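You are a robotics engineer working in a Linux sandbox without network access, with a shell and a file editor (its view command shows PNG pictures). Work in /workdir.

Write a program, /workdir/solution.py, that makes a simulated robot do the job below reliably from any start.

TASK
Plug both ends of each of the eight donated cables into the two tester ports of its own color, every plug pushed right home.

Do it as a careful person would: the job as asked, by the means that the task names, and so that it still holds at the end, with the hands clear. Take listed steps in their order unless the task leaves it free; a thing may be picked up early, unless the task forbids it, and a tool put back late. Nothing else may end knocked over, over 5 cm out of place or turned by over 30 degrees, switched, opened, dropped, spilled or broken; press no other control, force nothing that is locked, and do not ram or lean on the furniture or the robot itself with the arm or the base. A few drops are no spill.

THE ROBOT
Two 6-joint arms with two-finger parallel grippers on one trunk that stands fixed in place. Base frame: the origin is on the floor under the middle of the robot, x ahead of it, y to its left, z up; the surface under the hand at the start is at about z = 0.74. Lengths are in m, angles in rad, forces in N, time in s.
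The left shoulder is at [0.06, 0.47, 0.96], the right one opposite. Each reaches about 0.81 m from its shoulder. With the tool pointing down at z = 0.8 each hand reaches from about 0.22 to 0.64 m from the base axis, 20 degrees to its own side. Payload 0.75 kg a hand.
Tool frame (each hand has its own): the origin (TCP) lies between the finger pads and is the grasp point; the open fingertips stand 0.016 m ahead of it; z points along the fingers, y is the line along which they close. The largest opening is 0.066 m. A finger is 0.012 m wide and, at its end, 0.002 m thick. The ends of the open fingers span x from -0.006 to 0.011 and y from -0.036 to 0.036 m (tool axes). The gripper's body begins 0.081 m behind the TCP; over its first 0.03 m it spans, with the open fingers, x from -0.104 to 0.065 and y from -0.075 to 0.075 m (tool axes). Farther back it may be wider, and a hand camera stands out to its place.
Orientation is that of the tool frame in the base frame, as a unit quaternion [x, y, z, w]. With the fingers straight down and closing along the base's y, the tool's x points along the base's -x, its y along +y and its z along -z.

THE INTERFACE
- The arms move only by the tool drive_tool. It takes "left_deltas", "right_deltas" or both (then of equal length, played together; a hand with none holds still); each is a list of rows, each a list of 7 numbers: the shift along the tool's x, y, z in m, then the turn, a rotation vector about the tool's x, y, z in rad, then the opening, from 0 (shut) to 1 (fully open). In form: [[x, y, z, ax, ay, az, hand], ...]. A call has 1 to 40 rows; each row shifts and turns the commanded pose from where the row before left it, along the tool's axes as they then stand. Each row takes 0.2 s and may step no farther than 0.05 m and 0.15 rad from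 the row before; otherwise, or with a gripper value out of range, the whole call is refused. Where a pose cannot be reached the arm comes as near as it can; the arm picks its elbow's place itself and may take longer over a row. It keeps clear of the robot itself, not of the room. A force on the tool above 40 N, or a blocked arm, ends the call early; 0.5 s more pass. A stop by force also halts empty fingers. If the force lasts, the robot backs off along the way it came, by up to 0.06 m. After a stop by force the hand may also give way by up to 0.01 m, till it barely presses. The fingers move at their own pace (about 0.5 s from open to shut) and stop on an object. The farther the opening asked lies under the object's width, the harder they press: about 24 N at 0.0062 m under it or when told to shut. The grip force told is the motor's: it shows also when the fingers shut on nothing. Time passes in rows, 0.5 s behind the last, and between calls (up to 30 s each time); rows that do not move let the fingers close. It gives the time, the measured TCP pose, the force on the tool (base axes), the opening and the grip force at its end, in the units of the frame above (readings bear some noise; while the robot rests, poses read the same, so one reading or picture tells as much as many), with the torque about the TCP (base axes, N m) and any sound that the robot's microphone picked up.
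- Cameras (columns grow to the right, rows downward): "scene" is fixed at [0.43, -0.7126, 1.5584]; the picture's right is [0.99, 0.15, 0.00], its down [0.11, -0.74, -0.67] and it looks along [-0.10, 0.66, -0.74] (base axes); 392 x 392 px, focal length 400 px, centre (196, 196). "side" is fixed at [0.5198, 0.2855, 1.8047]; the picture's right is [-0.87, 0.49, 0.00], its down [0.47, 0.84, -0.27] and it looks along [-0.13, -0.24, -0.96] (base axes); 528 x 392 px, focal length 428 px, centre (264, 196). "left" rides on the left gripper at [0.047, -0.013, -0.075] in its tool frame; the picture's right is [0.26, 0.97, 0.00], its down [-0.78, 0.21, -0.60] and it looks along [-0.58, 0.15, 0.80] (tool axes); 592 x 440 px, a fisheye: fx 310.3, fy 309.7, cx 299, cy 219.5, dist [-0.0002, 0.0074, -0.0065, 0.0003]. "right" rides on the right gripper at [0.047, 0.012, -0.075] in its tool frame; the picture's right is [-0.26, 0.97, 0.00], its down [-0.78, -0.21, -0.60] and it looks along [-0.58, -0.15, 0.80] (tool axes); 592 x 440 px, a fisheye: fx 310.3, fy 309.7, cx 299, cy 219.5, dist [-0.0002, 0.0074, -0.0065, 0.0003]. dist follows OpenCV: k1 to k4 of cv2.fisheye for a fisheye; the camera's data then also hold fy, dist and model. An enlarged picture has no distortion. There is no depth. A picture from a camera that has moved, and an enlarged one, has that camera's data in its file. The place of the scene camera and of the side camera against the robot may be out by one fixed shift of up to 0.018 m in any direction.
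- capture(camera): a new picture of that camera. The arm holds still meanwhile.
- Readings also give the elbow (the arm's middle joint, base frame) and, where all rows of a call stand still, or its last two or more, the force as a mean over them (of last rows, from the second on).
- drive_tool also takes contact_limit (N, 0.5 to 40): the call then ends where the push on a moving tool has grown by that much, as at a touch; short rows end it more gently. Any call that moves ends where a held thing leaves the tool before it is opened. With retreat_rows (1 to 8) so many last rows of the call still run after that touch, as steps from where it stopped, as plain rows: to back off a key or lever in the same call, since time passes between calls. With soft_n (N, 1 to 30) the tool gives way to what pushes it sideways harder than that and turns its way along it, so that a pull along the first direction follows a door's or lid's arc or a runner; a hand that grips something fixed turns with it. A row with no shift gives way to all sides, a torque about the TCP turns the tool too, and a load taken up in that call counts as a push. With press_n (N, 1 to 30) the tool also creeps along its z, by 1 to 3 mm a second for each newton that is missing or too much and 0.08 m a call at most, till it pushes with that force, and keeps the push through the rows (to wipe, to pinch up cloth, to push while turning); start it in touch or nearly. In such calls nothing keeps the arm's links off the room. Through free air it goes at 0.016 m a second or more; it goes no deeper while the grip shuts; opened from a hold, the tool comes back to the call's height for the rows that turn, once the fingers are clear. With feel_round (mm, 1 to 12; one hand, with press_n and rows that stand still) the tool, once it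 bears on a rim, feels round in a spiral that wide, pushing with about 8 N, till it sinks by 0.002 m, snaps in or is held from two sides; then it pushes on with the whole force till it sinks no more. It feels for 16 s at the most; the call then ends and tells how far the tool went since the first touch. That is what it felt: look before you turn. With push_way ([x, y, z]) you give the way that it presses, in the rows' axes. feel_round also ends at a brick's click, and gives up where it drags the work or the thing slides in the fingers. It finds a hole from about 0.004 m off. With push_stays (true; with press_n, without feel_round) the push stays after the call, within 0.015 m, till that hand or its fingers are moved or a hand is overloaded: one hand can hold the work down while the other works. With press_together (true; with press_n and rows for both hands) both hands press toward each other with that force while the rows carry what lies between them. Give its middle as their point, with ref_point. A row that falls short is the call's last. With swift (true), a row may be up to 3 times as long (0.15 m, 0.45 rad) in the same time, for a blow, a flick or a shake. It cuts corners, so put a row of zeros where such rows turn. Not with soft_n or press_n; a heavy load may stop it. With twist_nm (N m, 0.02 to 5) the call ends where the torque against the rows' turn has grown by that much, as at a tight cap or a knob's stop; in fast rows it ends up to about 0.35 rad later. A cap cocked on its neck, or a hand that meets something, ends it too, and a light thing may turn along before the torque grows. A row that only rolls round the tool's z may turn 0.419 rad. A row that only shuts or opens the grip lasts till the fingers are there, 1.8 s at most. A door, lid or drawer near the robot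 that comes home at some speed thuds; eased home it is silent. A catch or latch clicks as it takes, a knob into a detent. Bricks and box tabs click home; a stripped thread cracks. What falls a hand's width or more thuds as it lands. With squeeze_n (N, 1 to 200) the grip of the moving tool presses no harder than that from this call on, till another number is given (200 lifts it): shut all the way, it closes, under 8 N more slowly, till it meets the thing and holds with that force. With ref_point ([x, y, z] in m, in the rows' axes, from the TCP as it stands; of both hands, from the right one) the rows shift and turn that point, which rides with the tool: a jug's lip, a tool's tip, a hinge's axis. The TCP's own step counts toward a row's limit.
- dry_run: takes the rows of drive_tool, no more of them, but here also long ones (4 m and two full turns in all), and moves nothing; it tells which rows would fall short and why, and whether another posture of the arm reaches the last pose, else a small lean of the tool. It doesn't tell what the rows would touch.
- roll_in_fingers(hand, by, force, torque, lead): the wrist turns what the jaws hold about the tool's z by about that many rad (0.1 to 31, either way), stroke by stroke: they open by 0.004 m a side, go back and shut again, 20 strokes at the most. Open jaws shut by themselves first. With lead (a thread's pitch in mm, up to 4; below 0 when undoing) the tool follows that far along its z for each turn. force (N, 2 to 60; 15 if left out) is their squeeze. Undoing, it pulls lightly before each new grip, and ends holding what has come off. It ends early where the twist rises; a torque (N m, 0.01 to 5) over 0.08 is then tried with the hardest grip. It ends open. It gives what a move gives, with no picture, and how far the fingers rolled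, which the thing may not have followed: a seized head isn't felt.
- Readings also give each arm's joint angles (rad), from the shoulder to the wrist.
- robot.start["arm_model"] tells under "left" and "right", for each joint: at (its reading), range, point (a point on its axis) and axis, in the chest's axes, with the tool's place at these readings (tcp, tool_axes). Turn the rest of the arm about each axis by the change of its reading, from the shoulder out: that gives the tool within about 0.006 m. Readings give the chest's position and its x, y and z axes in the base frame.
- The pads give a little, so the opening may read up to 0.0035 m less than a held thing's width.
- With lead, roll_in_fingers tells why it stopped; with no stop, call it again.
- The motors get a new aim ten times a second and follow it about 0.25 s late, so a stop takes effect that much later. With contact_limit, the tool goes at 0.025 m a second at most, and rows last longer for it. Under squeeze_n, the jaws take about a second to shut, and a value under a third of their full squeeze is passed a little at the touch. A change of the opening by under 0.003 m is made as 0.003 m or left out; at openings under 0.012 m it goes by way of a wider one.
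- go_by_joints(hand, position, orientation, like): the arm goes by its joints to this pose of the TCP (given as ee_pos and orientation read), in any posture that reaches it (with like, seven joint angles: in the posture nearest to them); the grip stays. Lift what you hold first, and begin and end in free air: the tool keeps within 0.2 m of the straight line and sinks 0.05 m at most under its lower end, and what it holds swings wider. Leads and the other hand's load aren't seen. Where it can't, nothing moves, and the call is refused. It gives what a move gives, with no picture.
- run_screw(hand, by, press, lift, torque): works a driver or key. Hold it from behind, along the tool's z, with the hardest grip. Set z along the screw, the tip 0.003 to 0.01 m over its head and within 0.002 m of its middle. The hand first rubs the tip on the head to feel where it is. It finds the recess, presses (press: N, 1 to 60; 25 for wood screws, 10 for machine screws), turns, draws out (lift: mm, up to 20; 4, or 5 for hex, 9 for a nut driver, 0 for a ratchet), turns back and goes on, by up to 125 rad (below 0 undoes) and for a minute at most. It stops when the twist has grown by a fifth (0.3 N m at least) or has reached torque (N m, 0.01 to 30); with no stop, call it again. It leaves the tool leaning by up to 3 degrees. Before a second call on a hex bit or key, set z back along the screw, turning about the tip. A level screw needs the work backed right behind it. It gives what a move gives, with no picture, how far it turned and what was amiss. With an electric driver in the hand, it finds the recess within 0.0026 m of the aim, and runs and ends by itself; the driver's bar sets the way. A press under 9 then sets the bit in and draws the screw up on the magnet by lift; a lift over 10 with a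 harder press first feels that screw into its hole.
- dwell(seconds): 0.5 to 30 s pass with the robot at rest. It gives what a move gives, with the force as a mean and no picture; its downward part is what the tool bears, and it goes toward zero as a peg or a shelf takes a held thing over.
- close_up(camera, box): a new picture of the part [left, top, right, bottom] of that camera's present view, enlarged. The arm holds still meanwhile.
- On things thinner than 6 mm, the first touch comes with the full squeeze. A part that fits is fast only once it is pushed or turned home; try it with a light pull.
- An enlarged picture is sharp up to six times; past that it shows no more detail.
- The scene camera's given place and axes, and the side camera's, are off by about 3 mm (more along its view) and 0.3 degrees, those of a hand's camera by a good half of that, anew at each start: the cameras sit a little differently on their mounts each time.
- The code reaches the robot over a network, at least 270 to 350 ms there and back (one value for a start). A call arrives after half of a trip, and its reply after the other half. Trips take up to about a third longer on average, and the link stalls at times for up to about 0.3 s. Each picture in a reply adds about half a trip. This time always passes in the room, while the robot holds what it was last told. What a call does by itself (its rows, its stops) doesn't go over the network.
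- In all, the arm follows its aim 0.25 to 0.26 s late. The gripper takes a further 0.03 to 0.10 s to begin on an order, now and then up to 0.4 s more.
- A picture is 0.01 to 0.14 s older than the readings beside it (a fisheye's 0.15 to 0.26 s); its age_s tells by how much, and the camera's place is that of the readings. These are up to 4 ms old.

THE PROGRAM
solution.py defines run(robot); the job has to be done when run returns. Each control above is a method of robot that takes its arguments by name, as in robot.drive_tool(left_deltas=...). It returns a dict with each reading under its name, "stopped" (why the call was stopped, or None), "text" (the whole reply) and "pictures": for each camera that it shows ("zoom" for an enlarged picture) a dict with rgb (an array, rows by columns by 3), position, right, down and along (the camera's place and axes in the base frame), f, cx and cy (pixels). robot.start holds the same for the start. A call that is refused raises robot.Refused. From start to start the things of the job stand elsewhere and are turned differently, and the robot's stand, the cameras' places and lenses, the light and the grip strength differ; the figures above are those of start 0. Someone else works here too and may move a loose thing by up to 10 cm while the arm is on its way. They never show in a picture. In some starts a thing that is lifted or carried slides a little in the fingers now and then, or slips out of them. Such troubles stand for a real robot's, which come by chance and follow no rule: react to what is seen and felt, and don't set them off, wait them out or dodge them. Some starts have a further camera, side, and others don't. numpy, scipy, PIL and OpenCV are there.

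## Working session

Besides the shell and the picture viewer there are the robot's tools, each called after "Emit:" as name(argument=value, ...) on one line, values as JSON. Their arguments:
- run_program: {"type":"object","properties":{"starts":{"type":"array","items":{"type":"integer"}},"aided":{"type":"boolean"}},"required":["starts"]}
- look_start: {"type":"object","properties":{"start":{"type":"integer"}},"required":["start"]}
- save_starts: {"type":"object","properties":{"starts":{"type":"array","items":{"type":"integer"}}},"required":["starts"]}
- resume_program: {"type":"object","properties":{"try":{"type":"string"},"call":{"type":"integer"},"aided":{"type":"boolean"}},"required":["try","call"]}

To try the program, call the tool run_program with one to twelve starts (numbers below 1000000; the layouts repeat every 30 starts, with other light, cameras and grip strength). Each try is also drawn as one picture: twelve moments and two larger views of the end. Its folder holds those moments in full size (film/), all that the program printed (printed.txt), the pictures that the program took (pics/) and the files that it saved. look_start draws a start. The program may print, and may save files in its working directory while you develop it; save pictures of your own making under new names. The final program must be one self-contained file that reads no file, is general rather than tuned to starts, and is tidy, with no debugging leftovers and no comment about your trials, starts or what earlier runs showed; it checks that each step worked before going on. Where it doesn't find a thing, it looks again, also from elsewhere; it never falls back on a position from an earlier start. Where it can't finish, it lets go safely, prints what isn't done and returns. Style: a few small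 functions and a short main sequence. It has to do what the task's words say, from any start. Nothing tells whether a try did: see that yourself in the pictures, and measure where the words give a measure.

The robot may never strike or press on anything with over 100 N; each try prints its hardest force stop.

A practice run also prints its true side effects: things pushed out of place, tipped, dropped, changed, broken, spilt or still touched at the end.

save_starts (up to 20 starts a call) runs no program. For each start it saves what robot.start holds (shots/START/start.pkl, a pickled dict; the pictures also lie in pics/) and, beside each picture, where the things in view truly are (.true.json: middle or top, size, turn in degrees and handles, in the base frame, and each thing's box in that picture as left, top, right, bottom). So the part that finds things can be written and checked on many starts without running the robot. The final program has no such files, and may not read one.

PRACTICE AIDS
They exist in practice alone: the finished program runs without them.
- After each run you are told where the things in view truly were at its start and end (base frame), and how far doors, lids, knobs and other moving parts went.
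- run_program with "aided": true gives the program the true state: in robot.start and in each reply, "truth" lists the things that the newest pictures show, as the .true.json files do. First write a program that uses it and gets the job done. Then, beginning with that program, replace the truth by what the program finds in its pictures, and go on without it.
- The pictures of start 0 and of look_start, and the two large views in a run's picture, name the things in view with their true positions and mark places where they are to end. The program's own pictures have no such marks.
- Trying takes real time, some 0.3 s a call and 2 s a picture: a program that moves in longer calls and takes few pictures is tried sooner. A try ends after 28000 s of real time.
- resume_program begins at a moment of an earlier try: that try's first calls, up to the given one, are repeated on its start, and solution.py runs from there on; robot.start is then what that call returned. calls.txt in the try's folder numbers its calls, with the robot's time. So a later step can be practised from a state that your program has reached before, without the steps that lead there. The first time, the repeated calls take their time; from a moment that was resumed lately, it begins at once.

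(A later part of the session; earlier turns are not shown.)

```bash
cd /workdir && sed -n 561,1082p solution.py
```

```text
# ---------------------------------------------------------------- the arms

FULL_OPENING, TRAVEL_Z = 0.066, 0.1
FINGERS_DOWN = np.diag([-1.0, 1.0, -1.0])
FORWARD, UP = np.array([1.0, 0, 0]), np.array([0, 0, 1.0])
READY = np.array([0.3, 0.2, 1.4, 0, 1.2, 0.3])
STIFFNESS = np.array([80, 230, 220, 60, 60, 20.0])
FRICTION = np.array([0.005, 0.013, 0.009, 0.004, 0.004, 0.004])
SAG = np.array([0, -0.006, 0, 0, 0, 0])
MOST_LAG = 0.125
RUN_UP = np.array([0.016, 0.044, 0.028, 0.016, 0.016, 0.016])
PAD, PAD_GIVE = np.array([0.003, 0, 0.0135]), 0.0011
FINGER_TIPS = np.array([(x, y, 0.0175) for x in (0.001, 0.008) for y in (-0.012, 0.012)])
FINGER_POINTS = np.array([(0.001 - 0.027 * t, y * (0.016 + 0.019 * t), 0.0175 - 0.072 * t)
                          for t in np.linspace(0.15, 1, 9) for y in (-1, 1)])
BODY_POINTS = np.array([(x, y, z) for x in np.linspace(-0.104, 0.065, 18) for y in (-0.075, 0, 0.075) for z in (-0.081, -0.11, -0.14)])
GUARD_POINTS = np.array([(0.068 * t * k, y * (0.047 + 0.033 * min(1, 1.3 * t)) * (1 - 0.75 * k * t), 0.015 - 0.096 * t - back)
                         for t in np.linspace(0, 1, 7) for y in (-1, 1) for k in (0, 1) for back in (0, 0.02)]
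                        + [(0.04, 0, -0.14), (0.068, -0.02, -0.109), (0.068, 0.02, -0.109)])
STAND_AS_READ, STAND_AS_SEEN = (0.181, 0.843), (0.187, 0.835)


class Setback(Exception):
    """A step didn't work out; the hand lets go and the job goes on from a fresh look."""


class Mirage(Setback):
    """What was taken for a plug from afar isn't there."""


class Jam(Setback):
    """The fingers didn't get hold of a plug."""

    def __str__(self):
        return f"the fingers didn't get hold of a {COLOURS[self.args[0].colour]} plug"


def tool_pose(position, yaw=0.0, tilt=0.0):
    """The fingers point down, leaning forward by tilt, with the camera behind them."""
    return pose(position, turn("z", yaw) @ turn("y", -tilt) @ FINGERS_DOWN)


def shifted(where, shift):
    return pose(shift) @ where


def at_height(where, height):
    return shifted(where, UP * (height - where[2, 3]))


def is_clear(tool):
    """Whether the hand keeps off the tester and the table, and its body off the plugs that are in."""
    x, y, z = carry(tool, np.vstack([FINGER_POINTS, BODY_POINTS])).T
    blocked = (x > -0.003) & (z < FACE_TOP + 0.003)
    blocked[len(FINGER_POINTS):] |= ((x > -0.045) & (z < PORT_Z + 0.014))[len(FINGER_POINTS):]
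    return z.min() > 0.004 and not np.any(blocked & (abs(y) < FACE_HALF_LENGTH + 0.01))


def is_clear_open(tool):
    """The same with the fingers wide open."""
    return all(is_clear(tool @ pose([0, y, 0])) for y in (-0.03, 0.03))


def is_off_stand(tool, front, top):
    """Whether the hand at this pose (base frame) keeps off the robot's own stand."""
    x, _, z = carry(tool, GUARD_POINTS).T
    return not np.any((x < front) & (z < top))


def is_upright(angles):
    """Whether the wrist is bent its usual way."""
    return angles[4] > 0.18 and abs(angles[3]) < (1.1 if angles[2] > 2.2 else 1.7)


class Hand:
    """One arm, its camera and the plug that it holds.

    Poses are in the tester's frame, but for read and aim, which are the robot's own, and held, which is in the tool's.
    """

    def __init__(self, robot, side, filled):
        self.robot, self.side, self.filled, self.chain = robot, side, filled, Chain(robot.start, side)
        self.sign = 1 if side == "left" else -1
        self.snapped = self.parked = False
        self.plug = self.held = None
        self.bias, self.tipping, self.efforts = 0.0003, -0.85, {}
        self.take(robot.start)
        self.aim, self.opening = self.read, FULL_OPENING
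        self.view, self.seen_from = self.find_tester(), self.angles
        self.calibration = Calibration(self.chain, self.view)
        self.calibration.learn(self.view, self.angles)
        self.base = self.calibration.origin()

    def find_tester(self):
        """A view of the tester with its pose set; the camera is swung about till the tester shows."""
        reply = self.robot.start
        for lean, spin in ((-0.3, 0), (0, 0.4), (0, -0.8), (0.5, 0), (0, 0.8), (-0.2, -0.4)):
            view = View(reply["pictures"][self.side])
            if locate_tester(view) > 60:
                return view
            self.drive([np.array([0, 0, 0, 0, lean, spin]) / 8] * 8)
            reply = self.robot.capture(camera=self.side)
        raise Setback("the tester can't be found")

    def take(self, reply):
        self.reply = reply
        self.read = pose(reply[self.side + "_ee_pos"], Rotation.from_quat(reply[self.side + "_orientation"]).as_matrix())
        self.angles = self.chain.solve(self.read, np.array(reply[self.side + "_joint angles"])[self.chain.used])[0]
        self.width, self.wrench = reply[self.side + "_width"], np.r_[reply[self.side + "_force"], reply[self.side + "_torque"]]
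        self.snapped |= any(line.startswith("heard") and "snap" in line for line in reply["text"].splitlines())

    @property
    def pose(self):
        return self.calibration.tool(self.angles)

    def angles_for(self, target, near=None):
        return self.calibration.angles(target, self.angles if near is None else near)[0]

    def effort(self, tool):
        """How hard a pose is to work in: chiefly the joints' friction as a force at the tool."""
        if not is_clear(tool) or not is_off_stand(inverse(self.base) @ tool, *STAND_AS_SEEN):
            return np.inf
        angles, miss = self.calibration.angles(tool, READY)
        read, jac = self.chain.forward(angles)
        if miss > 1e-4 or not is_upright(angles) or angles[2] > 2.8 or abs(angles[5]) > 2.9 or not is_off_stand(read, *STAND_AS_READ):
            return np.inf
        levers = np.linalg.norm(np.linalg.pinv(jac)[:, :3], axis=1)
        return levers @ (STIFFNESS * FRICTION) + 30 * max(0, 0.45 - angles[4])

    def first_easy(self, tools):
        return min(tools, key=lambda tool: min(self.effort(tool), 1000) // 35)

    def drive(self, steps, **options):
        """Gives the reason if the move was stopped."""
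        self.parked = False
        for first in range(0, len(steps), 40):
            rows = [[float(v) for v in (*step, self.opening / FULL_OPENING)] for step in steps[first:first + 40]]
            self.take(self.robot.drive_tool(**{self.side + "_deltas": rows}, **options))
            for row in rows:
                self.aim = self.aim @ twist(row)
            if self.reply["stopped"] or any(words in self.reply["text"] for words in ("out of reach", "now the measured one")):
                self.aim = self.read
                break
        return self.reply["stopped"]

    def command(self, *postures, stride=0.025, rest=1, **options):
        """Sends the tool along straight lines through the poses of these joint angles."""
        now, steps = self.aim, []
        for angles in postures:
            target = self.chain.forward(angles)[0]
            count = int(max(distance(now, target) / stride, np.linalg.norm(untwist(inverse(now) @ target)[3:]) / 0.1)) + 1
            line = [between(now, target, share) for share in np.linspace(0, 1, count + 1)]
            steps += [untwist(inverse(one) @ other) for one, other in zip(line, line[1:])]
            now = target
        return self.drive(steps + [np.zeros(6)] * rest, **options)

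    def bear(self, goal, **options):
        """Commands a posture beyond what the tool touches, but no farther than the joints take without a stop."""
        before, force = self.read, np.linalg.norm(self.wrench[:3])
        stopped = self.command(self.angles + np.clip(goal - self.angles, -MOST_LAG, MOST_LAG), **options)
        if not stopped and force > 24 and np.linalg.norm(self.wrench[:3]) < 6 and distance(before, self.read) < 0.003:
            self.aim, stopped = self.read, "the robot has eased off by itself"
        return stopped

    def follow(self, *postures, **options):
        if self.command(*postures, **options):
            raise Setback(self.reply["stopped"])

    def path(self, start, target):
        """Postures that lead straight to target. Where the wrist would flip over on the way, it turns evenly instead."""
        goal = self.angles_for(target, start)
        if abs(goal - start).max() > 0.5:
            goal = min((self.calibration.angles(target, near) for near in (READY, start)),
                       key=lambda solved: (solved[1] > 1e-4, not is_upright(solved[0])))[0]
        shares = np.linspace(0, 1, int(abs(goal - start)[3:].max() / 0.25) + 2)[1:-1]
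        line = [(between(self.calibration.tool(start), target, share), start + share * (goal - start)) for share in shares]
        straight = [(self.angles_for(tool, even), even) for tool, even in line]
        if all(is_upright(angles) and abs(angles - even).max() < 0.5 for angles, even in straight):
            return [goal]
        return [self.angles_for(pose(tool[:3, 3], self.calibration.tool(even)[:3, :3]), even) for tool, even in line] + [goal]

    def move(self, *targets, **options):
        """Goes through these poses to within some millimetres, leading each joint by its usual friction."""
        postures = [self.angles]
        for target in targets:
            postures += self.path(postures[-1], target)
        self.follow(*(angles + SAG + FRICTION * np.clip((angles - last) / 0.004, -1, 1)
                      for last, angles in zip(postures, postures[1:])), **options)
        if self.misses(targets[-1]) > 0.025:
            raise Setback("the arm fell short")

    def bring(self, *places, stride=0.015):
        """Takes the held plug through these poses."""
        self.move(*(place @ inverse(self.held) for place in places), stride=stride)

    def straighten(self, target):
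        """Goes to target by the joints, into the usual posture."""
        angles = self.angles_for(target, READY)
        tool, like = self.chain.forward(angles)[0], np.zeros(7)
        like[self.chain.used] = angles
        self.take(self.robot.go_by_joints(hand=self.side, position=tool[:3, 3].tolist(), like=like.tolist(),
                                          orientation=Rotation.from_matrix(tool[:3, :3]).as_quat().tolist()))
        self.aim = tool
        self.travel(target)

    def travel(self, target):
        """Goes to target over everything that lies or hangs in front of the tester.

        What it misses by in free air shows how the robot's commanded pose has drifted from aim.
        """
        self.move(*(at_height(end, TRAVEL_Z) for end in (self.pose, target) if end[2, 3] < TRAVEL_Z - 0.02), target)
        drift = self.angles - self.angles_for(target)
        self.aim = self.chain.forward(self.chain.solve(self.aim, self.angles)[0] + 0.4 * drift)[0]

    def misses(self, target):
        return np.linalg.norm(untwist(inverse(target) @ self.pose) * (1, 1, 1, 0.04, 0.04, 0.04))

    def arrive(self, target, way, tolerance, tries=4):
        """Comes to target along way, again and again, till the joints' friction is made up for.

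        Gives the joint lead that does so.
        """
        goal = self.angles_for(target)
        signs = np.sign(self.angles_for(shifted(target, 0.003 * way), goal) - goal)
        lead, run_up = SAG + FRICTION * signs, RUN_UP * signs
        for _ in range(tries):
            self.follow(goal + lead - run_up, goal + lead, stride=0.01, soft_n=30)
            lead = lead + goal - self.angles
            if self.misses(target) < tolerance:
                break
        return lead

    def grip(self, opening):
        self.opening = opening
        self.drive([np.zeros(6)] * 3)

    def look(self):
        self.view, self.seen_from = View(self.robot.capture(camera=self.side)["pictures"][self.side]), self.angles
        self.calibration.learn(self.view, self.angles)
        return self.view

    def look_at(self, point, half):
        """An enlarged picture of what lies within half (m) of the point."""
        view = self.view
        camera = self.pose @ inverse(self.calibration.tool(self.seen_from)) @ view.pose
        size = min(half * view.focal[0] / np.linalg.norm(point - camera[:3, 3]), 200)
        centre = np.clip(view.project(point, camera), size, view.size - size)
        box = [int(v) for v in np.r_[centre - size, centre + size]]
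        zoom = View(self.robot.close_up(camera=self.side, box=box)["pictures"]["zoom"], view.gains)
        zoom.pose = self.calibration.camera(zoom, self.angles)
        return zoom


# ---------------------------------------------------------------- planning

Plug = namedtuple("Plug", "colour kind where")
Port = namedtuple("Port", "colour side")
TILTS = np.radians(np.arange(10, 46, 5))
ALL_TILTS = np.radians([-30, -20, -10, 0, 7, 15, 22, 30, 40])
ON_BODY, ON_SLEEVE = -0.002, -HALF_BODY - 0.007
LANE_HALF, LOOP_X, BACK_X = 0.05, -0.19, -0.215
HARDEST = 90


def ports_of(colour):
    return [Port(colour, 1), Port(colour, -1)]


def port_pose(port):
    return pose([0, panel_y(port.colour) + port.side * PORT_OFFSET, PORT_Z])


def port_kind(port):
    return PORT_KINDS[port.colour][port.side < 0]


def seated(port, depth=None, roll=0.0, yaw=0.0, droop=0.0):
    """The pose of a port's plug with its tip this deep in; right home if no depth is given."""
    tip = port_kind(port).tip
    return (port_pose(port) @ twist([0, 0, 0, 0, -droop, yaw])
            @ pose([(tip if depth is None else depth) - tip - HALF_BODY, 0, 0], turn("x", roll)))


def tip_of(where, port):
    """Where the tip of a plug is, from the mouth of its port."""
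    return carry(inverse(port_pose(port)) @ where, [HALF_BODY + port_kind(port).tip, 0, 0])


def heading(where):
    return np.arctan2(where[1, 0], where[0, 0])


def roll_of(where):
    return np.arctan2(where[2, 1], where[2, 2])


def top_up(where, kind):
    """The pose, rolled about the plug's axis so that its z leaves the side that is most nearly on top."""
    roll = roll_of(where)
    return where @ pose(rotation=turn("x", -roll if kind.round else -np.pi / 2 * round(roll / (np.pi / 2))))


def hold(tilt, along=ON_BODY):
    """The tool's pose in the frame of a plug that lies between the pads."""
    return tool_pose([along, 0, 0], 0, tilt) @ pose(-PAD)


def grip_pose(where, tilt, along=ON_BODY):
    tool = where @ hold(tilt, along)
    return shifted(tool, where[:3, 2] / where[2, 2] * max(0, 0.0015 - carry(tool, FINGER_TIPS)[:, 2].min()))


def in_lane(points, colour):
    """Whether a plug there would lie under this colour's cable once that is plugged in."""
    return (abs(points[..., 1] - panel_y(colour)) < LANE_HALF) & (points[..., 0] > LOOP_X)


def sweeps(plug, other):
    """Whether this plug's cable would drag the other plug along on its way to its lane."""
    way = panel_y(plug.colour) - plug.where[1, 3]
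    ahead, aside, _ = carry(inverse(plug.where), other.where[:3, 3])
    return (abs(way) > 0.06 and other.where[0, 3] > LOOP_X and ahead < 0.03 and np.sign(way) * aside > -0.008
            and way * (panel_y(plug.colour) - other.where[1, 3]) > 0 and abs(heading(plug.where)) < 1.2)


def port_efforts(hand, port, holding=hold):
    """For each tilt of the fingers, the least effort of pushing the plug in and the roll that gives it."""
    rolls = np.radians([0, -12, 12, -24, 24] if port_kind(port).round or holding is not hold else [0])
    return [min((hand.effort(seated(port, None, roll) @ holding(tilt)) + 6 * abs(roll) + 3 * abs(tilt - 0.4), roll)
                for roll in rolls) for tilt in TILTS]


def grip_effort(hand, where, tilt, along=ON_BODY):
    """The effort of holding a plug on the table; more, the deeper the fingers' flanks reach into the plugs that are in."""
    tool = grip_pose(where, tilt, along)
    points = [port_pose(port)[:3, 3] - x * FORWARD for port in hand.filled for x in np.linspace(0.005, 0.07, 8)]
    x, y, z = carry(inverse(tool), np.reshape(points, (-1, 3))).T
    return hand.effort(tool) + 3000 * np.minimum(0.031 - 0.42 * z - abs(y), 0.02 - 0.35 * z - abs(x - 0.002)).max(initial=0)


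def can_carry(hand, where, place, tilt, along=ON_BODY):
    """Whether the arm keeps a good posture while it turns a plug from one pose to the other."""
    shares = np.linspace(0, 1, int(abs(heading(inverse(where) @ place)) / 0.35) + 2)[1:-1]
    return all(hand.effort(at_height(between(where, place, share), 0.02) @ hold(tilt, along)) < np.inf for share in shares)


def plan_insertion(hand, where, port):
    """The effort, tilt and roll with which this hand best takes a plug and pushes it in."""
    options = sorted((max(effort, 0.75 * grip_effort(hand, where, tilt)) + 0.2 * effort, tilt, roll)
                     for tilt, (effort, roll) in zip(TILTS, hand.efforts[port]) if effort < np.inf)
    return next((option for option in options if option[0] < np.inf and can_carry(hand, where, seated(port, -0.045), option[1])),
                (np.inf, 0, 0))


def skewed(where, skew):
    """The pose, turned by up to skew about each axis toward lying straight ahead and flat."""
    angles = Rotation.from_matrix(where[:3, :3]).as_euler("ZYX")
    return pose(where[:3, 3], turn("ZYX", angles - np.clip(angles, -skew, skew)))


def plan_handling(hand, where, place=None, along=ON_BODY):
    """The effort, tilt and skew with which this hand best takes a plug and lays it down at place.

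    Fingers that stand askew turn the plug as they shut.
    """
    laying = [0 if place is None else grip_effort(hand, place, tilt, along) for tilt in ALL_TILTS]
    options = sorted((max(grip_effort(hand, skewed(where, skew), tilt, along), 1.5 * other - 15) + 3 * abs(tilt - 0.2) + 40 * skew,
                      tilt, skew) for skew in (0, 0.4, 0.8) for tilt, other in zip(ALL_TILTS, laying) if other < np.inf)
    return next(((effort, tilt, skew) for effort, tilt, skew in options
                 if effort < HARDEST and (place is None or can_carry(hand, skewed(where, skew), place, tilt, along))), (HARDEST, 0, 0))


def half_width(kind, along):
    return 0.0045 if along < -HALF_BODY else kind.width / 2


def finger_gaps(table, plug, along):
    """How much of the table is free on the left and on the right of a plug, where the fingers come down."""
    gaps = np.arange(0.0015, 0.0121, 0.0005)
    x, y = np.meshgrid(along + np.linspace(-0.007, 0.006, 14), half_width(plug.kind, along) + gaps)
    taken = [table.read(table.things, carry(plug.where, np.dstack([x, side * y, 0 * x]))).mean(1) > 0.2 for side in (1, -1)]
    return np.array([gaps[np.argmax(np.r_[row[:-1], True])] for row in taken])


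def plan_grip(table, plug, jammed):
    """The place along a plug where the fingers have the most room; on its sleeve only if its body is hemmed in."""
    costs = {ON_BODY: 0, -0.005: 0.4, 0.001: 0.4, -0.008: 1, ON_SLEEVE: -100 if jammed else 7}
    for along in costs:
        gaps = finger_gaps(table, plug, along)
        costs[along] += np.sum((500 * np.maximum(0.0085 - gaps, 0)) ** 2 + 15 * (gaps < 0.005))
    return min(costs, key=costs.get)


# ---------------------------------------------------------------- seeing a plug closely

RESTING = [0.005, 0.005, 1e-4, 1e-4, 1e-4, 0.15]
LOOSE = [0.005, 0.005, 0.003, 0.3, 0.15, 0.15]
STANDING = [0.005, 0.005, 0.005, 0.5, 0.3, 0.3]
JUST_TAKEN = [0.001, 0.001, 0.0004, 0.003, 0.01, 0.003]
FIRM = [0.0005, 0.0003, 0.0005, 0.003, 0.1, 0.003]
SLID = [0.003, 0.001, 0.0015, 0.003, 0.1, 0.003]
LEVEL_IN_PORT = [0.004, 0.0004, 0.0004, 0.001, 0.005, 0.05]
SETTLED_IN_PORT = [0.003, 0.0002, 0.0002, 0.001, 0.03, 0.05]
ASKEW_IN_PORT = [0.004, 0.0004, 0.0004, 0.03, 0.1, 0.1]
SLIP_COSTS = [8, 8, 8, 0.5, 0.5, 0.5]
FINE = (0.003, 0.0015, 0.001)


def best(fits):
    return max(fits, key=lambda fit: fit[1])


def identify(zoom, plug):
    """The kind and pose of a plug that fit the picture best, and how well; lying flat is preferred."""
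    fits = []
    for kind in dict.fromkeys(PORT_KINDS[plug.colour]):
        trials = [(0, RESTING, 0.06)] + [(roll, LOOSE, 0) for roll in ((0,) if kind.round else (0, -0.7, 0.7, 1.57))]
        for roll, slack, bonus in trials:
            height = max(abs(np.sin(roll)) * kind.width, np.cos(roll) * kind.height) / 2
            start = pose(zoom.hit(zoom.project(plug.where[:3, 3]), height), turn("z", heading(plug.where)) @ turn("x", roll))
            where, share = fit_plug([zoom], plug.colour, kind, start, slack, (0.005, *FINE))
            sunk = max(0, -0.001 - carry(where, body_points(kind))[:, 2].min())
            fits.append((Plug(plug.colour, kind, where), share + bonus - 40 * sunk))
    return best(fits)


def identify_standing(zoom, plug):
    """The same for a plug that stands on its tip, held up by its cable; a middling fit counts for nothing."""
    def fit(kind, start):
        height = 0.002 + (HALF_BODY + kind.tip) * max(-start[2, 0], 0.15)
        start = pose(zoom.hit(zoom.project(start[:3, 3]), height), start[:3, :3])
        where, share = fit_plug([zoom], plug.colour, kind, start, STANDING, (0.005, *FINE))
        return Plug(plug.colour, kind, where), share

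    nudges = np.vstack([np.eye(6), -np.eye(6)]) * (0.004, 0.003, 0.003, 0.4, 0.3, 0.3)
    fits = [fit(kind, pose(plug.where[:3, 3], turn("ZY", (yaw, pitch)))) for kind in dict.fromkeys(PORT_KINDS[plug.colour])
            for yaw in np.arange(8) * np.pi / 4 for pitch in (0.6, 1.1)]
    for _ in range(2):
        leaders = sorted(fits, key=lambda fit: -fit[1])[:3]
        fits += [fit(seen.kind, seen.where @ twist(nudge)) for seen, _ in leaders for nudge in nudges]
    seen, share = best(fits)
    return seen, (share - 0.08) * (share > 0.7 and seen.where[2, 0] < -0.3)


def points_backward(zoom, plug):
    """Whether the cable shows at the end that was taken for the tip."""
    axis = np.outer([1, -1], np.linspace(0.022, 0.027, 8))[..., None] * FORWARD
    front, rear = colour_signal(zoom.sample(zoom.project(carry(plug.where, axis))), plug.colour).mean(1)
    return front > 1.2 * max(rear, 0.04)


def inspect(hand, plug):
    """Looks at a plug from just above it; gives it as it truly lies and what else lies around it."""
    hovers = [(shifted(tool_pose(plug.where[:3, 3], heading(plug.where) * share, tilt) @ pose([0, 0, -0.08]),
                       UP * 0.08 * (1 - np.cos(tilt))), 10 * (1 - share) + 8 * abs(tilt - 0.25))
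              for share in (1, 0.5, 0) for tilt in ALL_TILTS]
    hover, ease = best((hover, 50 * is_clear_open(hover) - hand.effort(hover) - cost) for hover, cost in hovers)
    if ease == -np.inf:
        raise Setback("the plug is out of reach")
    hand.opening = 0.05
    hand.travel(hover)
    table = TableMap(hand.look())
    near = [where for _, where in spot_plugs(table, plug.colour) if distance(where, plug.where) < 0.02]
    zoom = hand.look_at(plug.where[:3, 3], 0.036)
    seen, share = identify(zoom, plug)
    if share < 0.87:
        starts = near[:1] + [seen.where @ pose(x * FORWARD) for x in (-0.006, 0, 0.006)]
        seen, share = best([(seen, share)] + [identify(zoom, plug._replace(where=where)) for where in starts])
    if points_backward(zoom, seen):
        seen, share = identify(zoom, seen._replace(where=seen.where @ pose(rotation=turn("z", np.pi))))
    if share < 0.7:
        seen, share = best([(seen, share), identify_standing(zoom, plug)])
    if share < 0.45:
        raise Mirage(plug)
    for part in (body_points(seen.kind), SLEEVE):
        table.erase(hand.view, carry(seen.where, part))
    return seen._replace(where=top_up(seen.where, seen.kind)), table


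def measure(hand, slack):
    """Finds where the held plug sits between the fingers now; it may have slid or swung there."""
    if abs(hand.width + PAD_GIVE - hand.plug.kind.width) > 0.0008:
        raise Setback("the fingers don't hold the plug by its sides")
    expected = hand.pose @ hand.held
    zoom = hand.look_at(expected[:3, 3], 0.03)

    def fit(start, slack):
        return fit_plug([zoom], hand.plug.colour, hand.plug.kind, start, slack, FINE, "ends")

    where, share = fit(expected, slack)
    if share < 0.25 or distance(where, expected) > 0.002:
        fits = [(where, share + 0.02)] + [fit(expected @ twist([x, 0, 0, 0, pitch, 0]), SLID)
                                          for x in (0, -0.004, 0.004, -0.008, 0.008) for pitch in (0, -0.25, 0.25)]
        where, share = max(fits, key=lambda fit: fit[1] - np.linalg.norm(untwist(inverse(expected) @ fit[0]) * SLIP_COSTS))
    if share < 0.13:
        raise Setback("the plug doesn't show in the fingers")
    hand.held = inverse(hand.pose) @ where


def fit_in_port(views, port, slack, droops=(0,)):
    """The pose of the plug that sticks in a port, and the share of its outline that shows it."""
    kind = port_kind(port)
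    return best(fit_plug(views, port.colour, kind, seated(port, depth, 0, yaw, droop), slack, FINE, "rear", HALF_BODY + kind.tip - depth)
                for depth in np.arange(kind.tip, -0.004, -0.003) for yaw in (0, -0.12, 0.12, -0.25, 0.25) for droop in droops)


def shortfall(zoom, port):
    """How far the plug in a port is from being right home, infinite if the port is empty, and how askew it sits."""
    where, share = fit_in_port([zoom], port, LEVEL_IN_PORT)
    where = fit_plug([zoom], port.colour, port_kind(port), where, SETTLED_IN_PORT, FINE[1:], "ends", HALF_BODY)[0]
    return (-carry(where, HALF_BODY * FORWARD)[0], abs(heading(where))) if share > 0.14 else (np.inf, 0.0)


def view_panel(hand, colour):
    hand.opening = FULL_OPENING
    hand.travel(hand.first_easy([tool_pose([-0.1, panel_y(colour), 0.14], 0, tilt) for tilt in TILTS[1:]]))
    hand.look()
    return hand.look_at(np.array([-0.02, panel_y(colour), PORT_Z]), 0.05)
```

```bash
cd /workdir && sed -n 1083,1643p solution.py
```

```text
# ---------------------------------------------------------------- moving a plug

LIFT = 0.018


def pick(hand, plug, table, tilt, skew, along):
    """Brings the open fingers down on either side of a plug, clear of its neighbours, and shuts them."""
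    left, right = np.clip((finger_gaps(table, plug, along) - 0.0025) / 2, 0.0015, 0.0045)
    where = skewed(plug.where, skew)
    tool = grip_pose(where @ pose([0, (left - right) / 2, 0]), tilt, along)
    hand.opening = 2 * half_width(plug.kind, along) / np.cos(skew) + 0.012 * np.tan(skew) + left + right
    try:
        hand.move(shifted(tool @ pose([0, 0, -0.028]), 0.03 * UP), tool @ pose([0, 0, -0.028]))
        lead = hand.arrive(tool @ pose([0, 0, -0.019]), tool[:3, 2], 0.0008, 3)
    except Setback:
        raise Jam(plug)
    hand.command(hand.angles_for(tool) + lead, stride=0.005, soft_n=30, contact_limit=15)
    if hand.misses(tool) > 0.007:
        raise Jam(plug)
    hand.grip(0.0)
    if hand.width < 0.002:
        raise Jam(plug)
    held = inverse(hand.pose) @ where
    hand.plug = plug
    hand.held = pose(held[:3, 3] * (1, 0, 1), FINGERS_DOWN @ turn("y", -np.arctan2(-held[2, 0], -held[0, 0])))


def route(hand, goal, shut_lanes, hop=0.0):
    """Poses that take the held plug low over the table to goal, passing plugged cables at their far end.

    On a long last stretch it rises to the height hop, so as not to shove loose cables ahead of it.
    """
    start = hand.pose @ hand.held
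    way = [at_height(start, max(start[2, 3] + 0.008, goal[2, 3]))]
    if any(in_lane(np.linspace(start[:3, 3], goal[:3, 3], 30), colour).any() for colour in shut_lanes):
        x = np.clip(start[0, 3], BACK_X, LOOP_X + 0.02)
        height = max(way[0][2, 3], 0.045 if x > LOOP_X - 0.01 else 0)
        way = [at_height(start, height), pose([x, start[1, 3], height], start[:3, :3]), pose([x, goal[1, 3], height], goal[:3, :3])]
    if hop and distance(way[-1], goal) > 0.07:
        way += [at_height(between(way[-1], goal, share), hop) for share in (0.3, 0.95)]
    return way + [goal]


def let_go(hand):
    hand.plug = None
    hand.grip(min(max(hand.width + 0.009, 0.018), FULL_OPENING))
    back = hand.pose @ pose([0, 0, -0.02])
    hand.move(back, at_height(back, max(TRAVEL_Z, back[2, 3] + 0.02)))


def lay(hand, place, shut_lanes):
    """Sets the held plug down; a flat one that was taken standing on its edge is tipped over, each time the other way."""
    kind = hand.plug.kind
    if not kind.round and abs(hand.width + PAD_GIVE - kind.height) < 0.0006:
        place, hand.tipping = shifted(place, 0.01 * UP), -hand.tipping
        tipped = (place @ pose(rotation=turn("x", roll)) for roll in (hand.tipping, -hand.tipping))
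        place = next((other for other in tipped if hand.effort(other @ inverse(hand.held)) < 80), place)
    lowest = carry(place @ inverse(hand.held), FINGER_TIPS)[:, 2].min()
    hand.bring(*route(hand, shifted(place, UP * LIFT), shut_lanes), shifted(place, UP * max(0.0005, 0.002 - lowest)))
    let_go(hand)


# ---------------------------------------------------------------- plugging in

STEP, ENTERED, ASKEW = 0.002, 0.003, 0.055
FIRST_FORCE, GENTLE_FORCE, MOST_FORCE, PRESS_FORCE, SHOVE_FORCE = 8, 18, 28, 33, 35
AIMS = np.array([(0, 0, 0), (0, 0.0006, -0.0008), (0, -0.0006, 0.0008), (0, 0.0006, 0.0008), (0, -0.0006, -0.0008)])
WIGGLES = np.array([(0, 3, 0), (0, -3, 0), (0, 4.5, 0), (0, -4.5, 0), (0, 0, 5), (0, 0, -5), (0, 3, 0), (0, -3, 0)])


def tip_offset(hand, port):
    return tip_of(hand.pose @ hand.held, port)


def axis_of(hand, port, roll, aside):
    """The tool's pose as a function of the held plug's depth in the port."""
    return lambda depth: shifted(seated(port, depth, roll), aside) @ inverse(hand.held)


def strain(hand, force):
    """How far the joints have to be led for the tool to push with this force."""
    return hand.read[:3, :3] @ hand.pose[:3, :3].T @ force @ hand.chain.forward(hand.angles)[1][:3] / STIFFNESS


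def approach(hand, port, roll, aside):
    """Lines the tip up just before the mouth; gives the joint lead that keeps it moving straight."""
    axis = axis_of(hand, port, roll, aside)
    hand.move(axis(-0.02))
    hand.look()
    for _ in range(3):
        lead = hand.arrive(axis(-0.008), FORWARD, 0.0005, 2)
        for depth in (-0.005, -0.003, -0.0015):
            goal = hand.angles_for(axis(depth))
            hand.follow(goal + lead, stride=0.003, soft_n=30)
            lead = lead + 0.5 * (goal - hand.angles)
        if np.linalg.norm((tip_offset(hand, port) - aside)[1:]) < 0.0007:
            break
    return lead


def push(hand, port, roll, aside, lead, forces=(FIRST_FORCE, MOST_FORCE), overshoot=0.002):
    """Pushes straight in, by short steps and with growing force, till the plug snaps home, sticks or slips.

    A tip that sticks at the mouth is wiggled.
    """
    axis, force, trim, wiggles = axis_of(hand, port, roll, aside), 0.0, np.zeros(6), 0
    offset, sideways = tip_offset(hand, port) - aside, np.zeros(3)
    for _ in range(50):
        depth = offset[0]
        trim = 0.8 * trim + 0.3 * (hand.angles_for(axis(depth)) - hand.angles)
        goal = hand.angles_for(axis(depth + STEP)) + lead + trim + strain(hand, force * FORWARD + sideways)
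        if hand.bear(goal, stride=0.003, soft_n=30):
            return
        offset = tip_offset(hand, port) - aside
        limit = np.clip(6000 * offset[0] - 1, *forces) if offset[0] > -0.0015 else 4
        stuck = force >= limit and offset[0] - depth < 0.0004
        if (hand.snapped or offset[0] > port_kind(port).tip + overshoot or abs(offset[1:]).max() > 0.004
                or np.linalg.norm(hand.wrench[:3]) > 37 or (stuck and (abs(offset[0]) > ENTERED or wiggles == len(WIGGLES)))):
            break
        sideways, wiggles = (WIGGLES[wiggles], wiggles + 1) if stuck else (np.zeros(3), wiggles)
        if force > 0 or offset[0] > -0.001 or offset[0] - depth < 0.0002:
            force = np.clip(force + 1500 * (0.0015 - offset[0] + depth), 0, limit)
    here = hand.angles_for(axis(offset[0]))
    hand.command(here + lead - FRICTION * np.sign(hand.angles_for(axis(offset[0] + STEP)) - here) + trim, stride=0.003, soft_n=30)


def insert(hand, port, roll, shut_lanes):
    """Brings the held plug to its port, pushes it in as far as it goes and lets go."""
    measure(hand, JUST_TAKEN)
    low = at_height(seated(port, -0.025 if hand.held[2, 0] < 0.5 else -0.045), 0.021)
    hand.bring(*route(hand, low, shut_lanes, 0.055))
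    for aim in AIMS:
        hand.look()
        measure(hand, FIRM)
        if hand.effort(seated(port, None, roll) @ inverse(hand.held)) > 60:
            raise Setback("the plug has swung in the fingers")
        hand.snapped, aside = False, aim + (0, hand.bias, 0)
        push(hand, port, roll, aside, approach(hand, port, roll, aside))
        if hand.snapped:
            hand.bias += 0.35 * (np.clip(tip_offset(hand, port)[1], -0.001, 0.0013) - hand.bias)
        if hand.snapped or tip_offset(hand, port)[0] > ENTERED:
            return let_go(hand)
        hand.bring(seated(port, -0.015, roll), low, stride=0.006)
    raise Setback("the plug won't go in")


def hold_sleeve(tilt, back=0.0):
    """The more the fingers lean, the farther their tips reach forward; they have to stay behind the plug's body."""
    return hold(tilt, ON_SLEEVE - back - 0.008 * max(0, tilt - 0.3)) @ pose([0.002, 0, 0.006])


def grip_sleeve(hand, where, tilt, back):
    """Shuts the fingers on the sleeve of a plug in a port, anew and farther back if they meet its body; gives the joint lead."""
    hand.opening, behind = 0.024, where @ hold_sleeve(tilt, back + 0.008)
    hand.move(at_height(behind, TRAVEL_Z), behind)
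    for holding in (hold_sleeve(tilt, back), hold_sleeve(tilt, back + 0.003)):
        lead = hand.arrive(where @ holding, FORWARD, 0.0008, 3)
        hand.grip(0.0)
        if 0.002 < hand.width < 0.0095:
            hand.held, hand.snapped = inverse(holding), False
            return lead
        hand.grip(0.024)
    return None


def shove(hand, port, axis, lead):
    """One brisk push of bounded force, for a plug that a slow one doesn't move."""
    goal = hand.angles_for(axis(tip_offset(hand, port)[0] + 0.004)) + lead + strain(hand, SHOVE_FORCE * FORWARD)
    stopped = hand.bear(goal, stride=0.03, rest=2)
    if not stopped:
        hand.follow(hand.angles + SAG, stride=0.01, soft_n=30)


def press_home(hand, port, zoom, force):
    """Straightens a plug in its port and pushes it from behind its shoulder, where the fingers can't slip."""
    (effort, roll), tilt = min(zip(port_efforts(hand, port, hold_sleeve), TILTS))
    if effort == np.inf:
        raise Setback("the port is out of reach")
    where = fit_in_port([zoom], port, LEVEL_IN_PORT)[0]
    hand.opening = 0.05
    hand.travel(at_height(seated(port, tip_of(where, port)[0] - 0.03, roll) @ hold_sleeve(tilt), TRAVEL_Z))
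    hand.look()
    where, share = fit_in_port([zoom, hand.look_at(where[:3, 3], 0.035)], port, ASKEW_IN_PORT, (0, 0.15))
    straight = seated(port, tip_of(where, port)[0], roll)
    shift = carry(where, ON_SLEEVE * FORWARD) - carry(straight, ON_SLEEVE * FORWARD)
    lead = grip_sleeve(hand, shifted(straight, shift), tilt, port_kind(port).width / 2 * abs(heading(where)))
    if lead is not None:
        hand.follow(hand.angles_for(straight @ inverse(hand.held)) + lead, stride=0.003, soft_n=30)
        aside = np.array([0, hand.bias, 0])
        push(hand, port, roll, aside, lead, (force, force), 0.01)
        if force >= PRESS_FORCE and not hand.snapped and abs(tip_offset(hand, port)[1:]).max() < 0.004:
            shove(hand, port, axis_of(hand, port, roll, aside), lead)
    let_go(hand)


# ---------------------------------------------------------------- the job

PORTS = [port for colour in range(8) for port in ports_of(colour)]
ORDER, ROUNDS = (0, 1, 2, 7, 6, 3, 5, 4), 3
FAULTS = (Setback, np.linalg.LinAlgError, ValueError, cv2.error)


class Bench:
    """The two hands, the state of the ports and what was last seen on the table."""

    def __init__(self, robot):
        self.filled, self.snapped, self.home, self.askew = set(), set(), set(), set()
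        self.begun, self.presses = set(), Counter()
        self.plugs, self.mirages, self.jams, self.tables = [], [], [], []
        self.hands = [Hand(robot, side, self.filled) for side in ("left", "right")]

    def use(self, hand):
        for other in self.hands:
            if other is not hand and not other.parked:
                other.travel(self.parking(other))
                other.parked = True
        return hand

    def parking(self, hand):
        return tool_pose([-0.2, self.middle() + 0.33 * hand.sign, 0.25])

    def hand_near(self, y):
        return self.hands[int(y < self.middle())]

    def base(self):
        """Where the robot stands, going by the places of its two shoulders."""
        left, right = (carry(hand.calibration.origin(), hand.chain.points[0]) for hand in self.hands)
        facing = turn("z", np.arctan2(right[0] - left[0], left[1] - right[1]))
        return pose((left + right) / 2, facing) @ pose(-np.mean([hand.chain.points[0] for hand in self.hands], axis=0))

    def middle(self):
        """Where the robot's middle plane meets the tester."""
        return carry(self.base(), [0.4, 0, TABLE_Z])[1]

    def shut_lanes(self, but=None):
        return {port.colour for port in self.filled} - {but}

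    def open_ports(self, colour):
        return [port for port in ports_of(colour) if port not in self.filled]

    def loose(self, colour):
        return [plug for plug in self.plugs if plug.colour == colour]


def calibrate(bench):
    """Each hand looks at the tester from several places, which shows how its arm's readings are off."""
    for hand in bench.hands:
        bench.use(hand)
        for x, y, z, yaw in ((-0.25, 0.3, 0.2, 0), (-0.25, 0.18, 0.18, 0.26), (-0.25, 0.05, 0.18, -0.17),
                             (-0.13, 0.1, 0.11, 0.17), (-0.12, 0.28, 0.1, -0.17)):
            hand.travel(tool_pose([x, bench.middle() + hand.sign * y, z], hand.sign * yaw, 0.3))
            hand.look()


def overlaps(plug, others):
    """Whether one of the others, of the same colour, takes up the same place."""
    return any(other.colour == plug.colour and np.all(abs(inverse(other.where) @ plug.where)[:2, 3] < (0.024, 0.011))
               for other in others)


def survey(bench, colour):
    """Finds the loose plugs around a colour's ports, looking farther afield till that colour's are all seen."""
    bench.tables, sightings = [], []
    lane = np.clip(panel_y(colour), -0.28, 0.28)
    for count, (x, aside) in enumerate(((-0.25, 0), (-0.15, 0), (-0.2, 0.12), (-0.2, -0.12), (-0.2, 0.3), (-0.2, -0.3))):
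        y = np.clip(lane + aside, -0.38, 0.38)
        hand = bench.use(bench.hand_near(y))
        hand.opening = FULL_OPENING
        hand.travel(hand.first_easy([tool_pose([x, y, 0.19], 0, tilt) for tilt in ALL_TILTS[3:7]]))
        bench.tables.append(TableMap(hand.look()))
        sightings += [(score, Plug(c, PORT_KINDS[c][0], where)) for c in range(8) if bench.open_ports(c)
                      for score, where in spot_plugs(bench.tables[-1], c) if abs(where[1, 3] - y) < 0.25]
        bench.plugs = []
        for score, plug in sorted(sightings, key=lambda sighting: -sighting[0]):
            if (score > (0.9 if count < 3 else 0.8) and len(bench.loose(plug.colour)) < len(bench.open_ports(plug.colour))
                    and not overlaps(plug, bench.plugs + bench.mirages)):
                bench.plugs.append(plug)
        if count and len(bench.loose(colour)) == len(bench.open_ports(colour)):
            break


def free_places(bench, plug, wish, shut_lanes):
    """Places where a plug can be laid down, the best first."""
    points = np.mgrid[BACK_X - 0.01:-0.09:0.01, -0.42:0.421:0.01].reshape(2, -1).T
    cost = np.linalg.norm(points - wish, axis=1)
    for table in bench.tables:
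        others = cv2.blur((table.things & (table.labels != plug.colour)).astype(np.float32), (33, 45))
        cost += 0.3 * table.read(others, points) / len(bench.tables)
    for colour in shut_lanes:
        cost[np.any([in_lane(points + margin, colour) for margin in ((0.02, 0), (0, 0.012), (0, -0.012))], axis=0)] = np.inf
    for other in bench.plugs:
        if not overlaps(other, [plug]):
            cost[np.all(abs(points - other.where[:2, 3]) < (0.055, 0.033), axis=1)] = np.inf
    return [pose([*points[i], plug.kind.height / 2]) for i in np.argsort(cost)[:150] if cost[i] < np.inf]


def inserter(bench, where, port, lenience=0):
    """The hand that can take a plug from there and push it into the port with ease, if there is one."""
    hand, ease = best((hand, -plan_insertion(hand, where, port)[0]) for hand in bench.hands)
    easiest = min(min(hand.efforts[port])[0] for hand in bench.hands)
    return hand if -ease < (1.2 + 0.3 * lenience) * max(31, easiest + 3) else None


def end_for_end(plug):
    """Whether a plug points back at the robot, and the half turn by which it is then taken."""
    backward = abs(heading(plug.where)) > 2.1
    return backward, pose(rotation=turn("z", np.pi * backward))


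def take_up(bench, plug, wish, shut_lanes, port=None):
    """Picks a plug up; gives the hand and a place for it near the wished one, from which it can be taken to the port.

    One that points back at the robot is only turned part of the way.
    """
    hand = bench.use(min(bench.hands, key=lambda hand: plan_handling(hand, plug.where @ end_for_end(plug)[1])[0]
                         + min(plan_handling(hand, pose([*wish, 0.006]))[0], 45)))
    plug, table = inspect(hand, plug)
    backward, flip = end_for_end(plug)
    along = 0 if backward else plan_grip(table, plug, overlaps(plug, bench.jams))
    if not backward and plan_handling(hand, plug.where, None, along)[0] == HARDEST:
        along = ON_SLEEVE
    places = free_places(bench, plug, wish, shut_lanes)
    handy = (place for place in places[:40] if port is None or all(
        inserter(bench, place @ twist([-0.012, 0, 0, 0, 0, yaw]), port) for yaw in (-0.2, 0.2)))
    turned = [place @ twist([0, 0, 0, 0, 0, share * heading(plug.where)]) @ flip for share in (0.5, 0.7) for place in places[:40:2]]
    plug = plug._replace(where=plug.where @ flip)
    if plan_handling(hand, plug.where, None, along)[0] == HARDEST:
        raise Setback("the plug is out of reach")
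    for place in turned if backward else chain(handy, places, turned):
        if min(hand.effort(grip_pose(place, tilt)) for tilt in ALL_TILTS[1::2]) < 40:
            effort, tilt, skew = plan_handling(hand, plug.where, place, along)
            if effort < HARDEST:
                pick(hand, plug, table, tilt, skew, along)
                return hand, place
    raise Setback("there is no place to lay the plug")


def relocate(bench, plug, wish, shut_lanes, port=None):
    lay(*take_up(bench, plug, wish, shut_lanes, port), bench.shut_lanes(plug.colour))


def put_down(bench, hand, wish):
    """Lays the held plug at a free place near the wished one; with no wish or no such place, right where it is."""
    where, shut_lanes = hand.pose @ hand.held, bench.shut_lanes(hand.plug.colour)
    places = free_places(bench, hand.plug, wish, shut_lanes)[::3] if wish else []
    lay(hand, next((place for place in places if hand.effort(place @ inverse(hand.held)) < 60), at_height(where, 0.007)), shut_lanes)


def retreat(bench, plug):
    """The place behind the lanes where a plug can go without running into its twin, which follows along its own cable."""
    wish = np.array([BACK_X, plug.where[1, 3]])
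    for twin in bench.loose(plug.colour):
        now, then = carry(inverse(twin.where), [plug.where[:3, 3], [*wish, 0]])[:, 1]
        if twin is not plug and abs(heading(twin.where)) < 0.9:
            wish[1] += np.sign(now) * np.clip(0.04 - np.sign(now) * then, 0, 0.06)
    return wish


def plug_in(bench, plug, port, tried):
    """Takes a plug to its port, or first to where a hand can do that."""
    hand, along = inserter(bench, plug.where, port, tried[port]), ON_BODY
    if hand:
        plug, table = inspect(bench.use(hand), plug)
        port = port if plug.kind == port_kind(port) else Port(port.colour, -port.side)
        along = plan_grip(table, plug, overlaps(plug, bench.jams))
    if not hand or not inserter(bench, plug.where, port, tried[port] + 0.2) or along == ON_SLEEVE:
        tried[port] += 1
        return relocate(bench, plug, (-0.14, port_pose(port)[1, 3]), bench.shut_lanes(plug.colour), port)
    effort, tilt, roll = plan_insertion(hand, plug.where, port)
    if port in bench.filled or effort == np.inf:
        raise Setback("the plug can't be taken to its port")
    pick(hand, plug, table, tilt, 0, along)
    insert(hand, port, roll, bench.shut_lanes(plug.colour))
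    bench.filled.add(port)
    if hand.snapped:
        bench.snapped.add(port)


def first_side(bench, colour):
    """The side (1 is left) to plug in first: the one that leads on the way to the lane, unless that hems its twin in."""
    mine, shut = bench.loose(colour), bench.shut_lanes()
    side = 1 if panel_y(colour) > np.mean([plug.where[1, 3] for plug in mine]) else -1
    twin = min(mine, key=lambda plug: side * plug.where[1, 3])
    return -side if colour + side in shut and colour - side not in shut and twin.where[0, 3] > LOOP_X else side


def obstacles(bench, colour):
    """The other cables' plugs that would be swept along or buried by this one; once it is half in, those near its ports."""
    mine, others = bench.loose(colour), [plug for plug in bench.plugs if plug.colour != colour]
    if colour in bench.shut_lanes():
        return [other for other in others if in_lane(other.where[:3, 3], colour) and other.where[0, 3] > -0.12]
    return [other for other in others if in_lane(other.where[:3, 3], colour) or any(sweeps(plug, other) for plug in mine)]


def is_covered(bench, plug):
    """Whether a plugged-in cable runs across a plug or its neck, where fingers that draw the plug back would catch it."""
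    x, y = np.mgrid[-0.05:0.014:0.001, -0.007:0.0071:0.001]
    strip = carry(plug.where, np.dstack([x, y, 0 * x]))
    return any(np.isin(table.read(table.labels, strip), list(bench.shut_lanes(plug.colour))).any(0).all() for table in bench.tables)


def can_wait_for(bench, colour, other):
    """Whether this cable's plugs get to their ports without crossing the other's lane."""
    side = np.sign(other - colour)
    return other not in bench.begun and colour not in bench.shut_lanes() and all(
        side * (plug.where[1, 3] - panel_y(other)) > LANE_HALF for plug in bench.loose(colour))


def caught_in(bench, colour):
    """The far lanes that this cable has been dragged into; it is likely to be looped through the cable plugged in there."""
    points = np.mgrid[LOOP_X:-0.02:0.001, -0.4:0.4:0.001].reshape(2, -1).T
    mine = [points[table.read(table.labels, points) == colour] for table in bench.tables]
    return [lane for lane in bench.shut_lanes() if abs(lane - colour) > 1 and max(in_lane(seen, lane).sum() for seen in mine) > 350]


def unhook(bench, colour, lane):
    """Pulls a cable right out of the loop in that lane, which would twist its flat plugs and tug at them."""
    plug = min(bench.loose(colour), key=lambda plug: min(plan_handling(hand, plug.where)[0] for hand in bench.hands))
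    side = np.sign(lane - colour)
    hand, far = take_up(bench, plug, (BACK_X, panel_y(lane) + 0.45 * side), bench.shut_lanes())
    hand.bring(*route(hand, shifted(far, UP * LIFT), bench.shut_lanes()))
    put_down(bench, hand, (BACK_X, far[1, 3] - 0.15 * side))


def next_step(bench, colour, tried):
    """Does the one thing that this cable needs next: frees it, makes room for it, or plugs one end in."""
    survey(bench, colour)
    if not bench.loose(colour):
        raise Setback("the plug can't be found")
    for lane in caught_in(bench, colour):
        if colour not in bench.shut_lanes() and not PORT_KINDS[colour][0].round and tried["unhooking"] < 2:
            tried["unhooking"] += 1
            return unhook(bench, colour, lane)
    side, in_the_way = first_side(bench, colour), obstacles(bench, colour)
    mine = sorted(bench.loose(colour), key=lambda plug: -side * plug.where[1, 3])
    port = max(bench.open_ports(colour), key=lambda port: side * port.side)
    for other in in_the_way:
        if len(mine) == 2 and can_wait_for(bench, colour, other.colour):
            return plug_cable(bench, other.colour)
    if in_the_way and tried["clearing"] < 6:
        tried["clearing"] += 1
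        plug = min(in_the_way, key=lambda plug: (is_covered(bench, plug),
                                                 2 * abs(retreat(bench, plug)[1] - plug.where[1, 3]) - plug.where[0, 3]))
        return relocate(bench, plug, retreat(bench, plug), bench.shut_lanes() | {colour})
    x, gap = mine[-1].where[0, 3], side * (port_pose(port)[1, 3] - mine[-1].where[1, 3])
    if len(mine) == 2 and gap < (0.11 if x > -0.09 else 0.025) and tried["spreading"] < 3:
        tried["spreading"] += 1
        room = 0.05 if colour + side in bench.shut_lanes() else max(gap, 0.08)
        return relocate(bench, mine[1], (min(x, -0.125), port_pose(port)[1, 3] - side * room), bench.shut_lanes(colour))
    plug_in(bench, mine[0], port, tried)


def review(bench, colour):
    """Sees which of a colour's ports have a plug, which of those are right home and which askew; gives the picture.

    The picture alone is good to about a millimetre, so a plug must also have snapped in or been pressed hard.
    """
    zoom = view_panel(bench.use(bench.hand_near(panel_y(colour))), colour)
    for port in ports_of(colour):
        short, skew = shortfall(zoom, port)
        if short > 0.0025:
            bench.snapped.discard(port)
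            bench.presses[port] = 0
        allowed = 0.0015 * (port in bench.snapped) + 0.0003 * min(bench.presses[port], 3)
        for record, holds in ((bench.filled, short < np.inf), (bench.home, allowed and short < allowed), (bench.askew, skew > ASKEW)):
            (record.add if holds else record.discard)(port)
    return zoom


def finish(bench, port, zoom):
    """Presses a plug home that is only part of the way in; one that has merely been tugged askew needs less force."""
    hand = bench.use(min(bench.hands, key=lambda hand: min(hand.efforts[port])))
    press_home(hand, port, zoom, GENTLE_FORCE if port in bench.home else PRESS_FORCE)
    bench.presses[port] += port not in bench.home
    if hand.snapped:
        bench.snapped.add(port)


def recover(bench):
    """Sets down whatever a hand still holds and takes the hands up out of the way."""
    for hand in bench.hands:
        for attempt in range(4):
            try:
                if hand.plug and hand.width > 0.002 and attempt < 2:
                    x, y = hand.pose[:2, 3]
                    hand.move(shifted(hand.pose, FORWARD * (np.clip(x, TABLE_EDGE + 0.04, -0.08) - x)), stride=0.01)
                    put_down(bench, hand, None if attempt else (-0.14, y))
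                if attempt < 3 and (hand.pose[2, 3] < TRAVEL_Z - 0.02 or not hand.opening):
                    let_go(hand)
                if attempt > 1 or hand.angles[4] < 0 or abs(hand.angles[3]) > 1.7 or distance(hand.aim, hand.read) > 0.025:
                    hand.straighten(bench.parking(hand))
                break
            except (*FAULTS, hand.robot.Refused):
                continue


def survives(bench, step, *arguments):
    """Does a step; if that goes wrong, it frees the hands and tells so."""
    try:
        step(bench, *arguments)
        bench.jams = []
    except Mirage as mirage:
        bench.mirages.append(mirage.args[0])
    except (*FAULTS, bench.hands[0].robot.Refused) as reason:
        print(f"Letting go and looking again: {reason}")
        bench.jams = [reason.args[0]] if isinstance(reason, Jam) and not bench.jams else []
        recover(bench)
        return False
    return True


def advance(bench, colour, tried, unsure):
    """Checks on a cable's ports where that is due, and does what is needed next."""
    if unsure or not bench.open_ports(colour) or bench.filled.intersection(ports_of(colour)) - bench.snapped - bench.home:
        zoom = review(bench, colour)
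        for port in ports_of(colour):
            if tried["pressing", port] < (3 if port in bench.filled - bench.home else 1 if port in bench.askew else 0):
                tried["pressing", port] += 1
                return finish(bench, port, zoom)
    if bench.open_ports(colour):
        return next_step(bench, colour, tried)
    tried["all"] = 1


def plug_cable(bench, colour):
    """Works on one cable till both its plugs are seen to be home or too much has gone wrong.

    Tells whether there was nothing to do.
    """
    tried, unsure, bench.mirages = Counter(), colour in bench.shut_lanes(), []
    bench.begun.add(colour)
    for step in range(18):
        unsure = not survives(bench, advance, colour, tried, unsure)
        tried["setbacks"] += unsure
        if tried["all"] or tried["setbacks"] > 3:
            return step == 0
    return False


def plug_all(bench):
    """Fills the ports from both ends of the tester toward its middle, then goes over them again till all are home."""
    for hand in bench.hands:
        hand.base = bench.base()
        hand.efforts = {port: port_efforts(hand, port) for port in PORTS}
    for _ in range(ROUNDS):
        bench.begun = set()
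        if all([plug_cable(bench, colour) for colour in ORDER if colour not in bench.begun]):
            return


def run(robot):
    try:
        bench = Bench(robot)
    except (*FAULTS, robot.Refused) as reason:
        return print(f"Not done: no plug is in, as {reason}.")
    survives(bench, calibrate)
    plug_all(bench)
    survives(bench, Bench.use, None)
    for port in PORTS:
        if port not in bench.home:
            print(f"Not done: the {COLOURS[port.colour]} plug in the {'left' if port.side > 0 else 'right'} port isn't home.")
```

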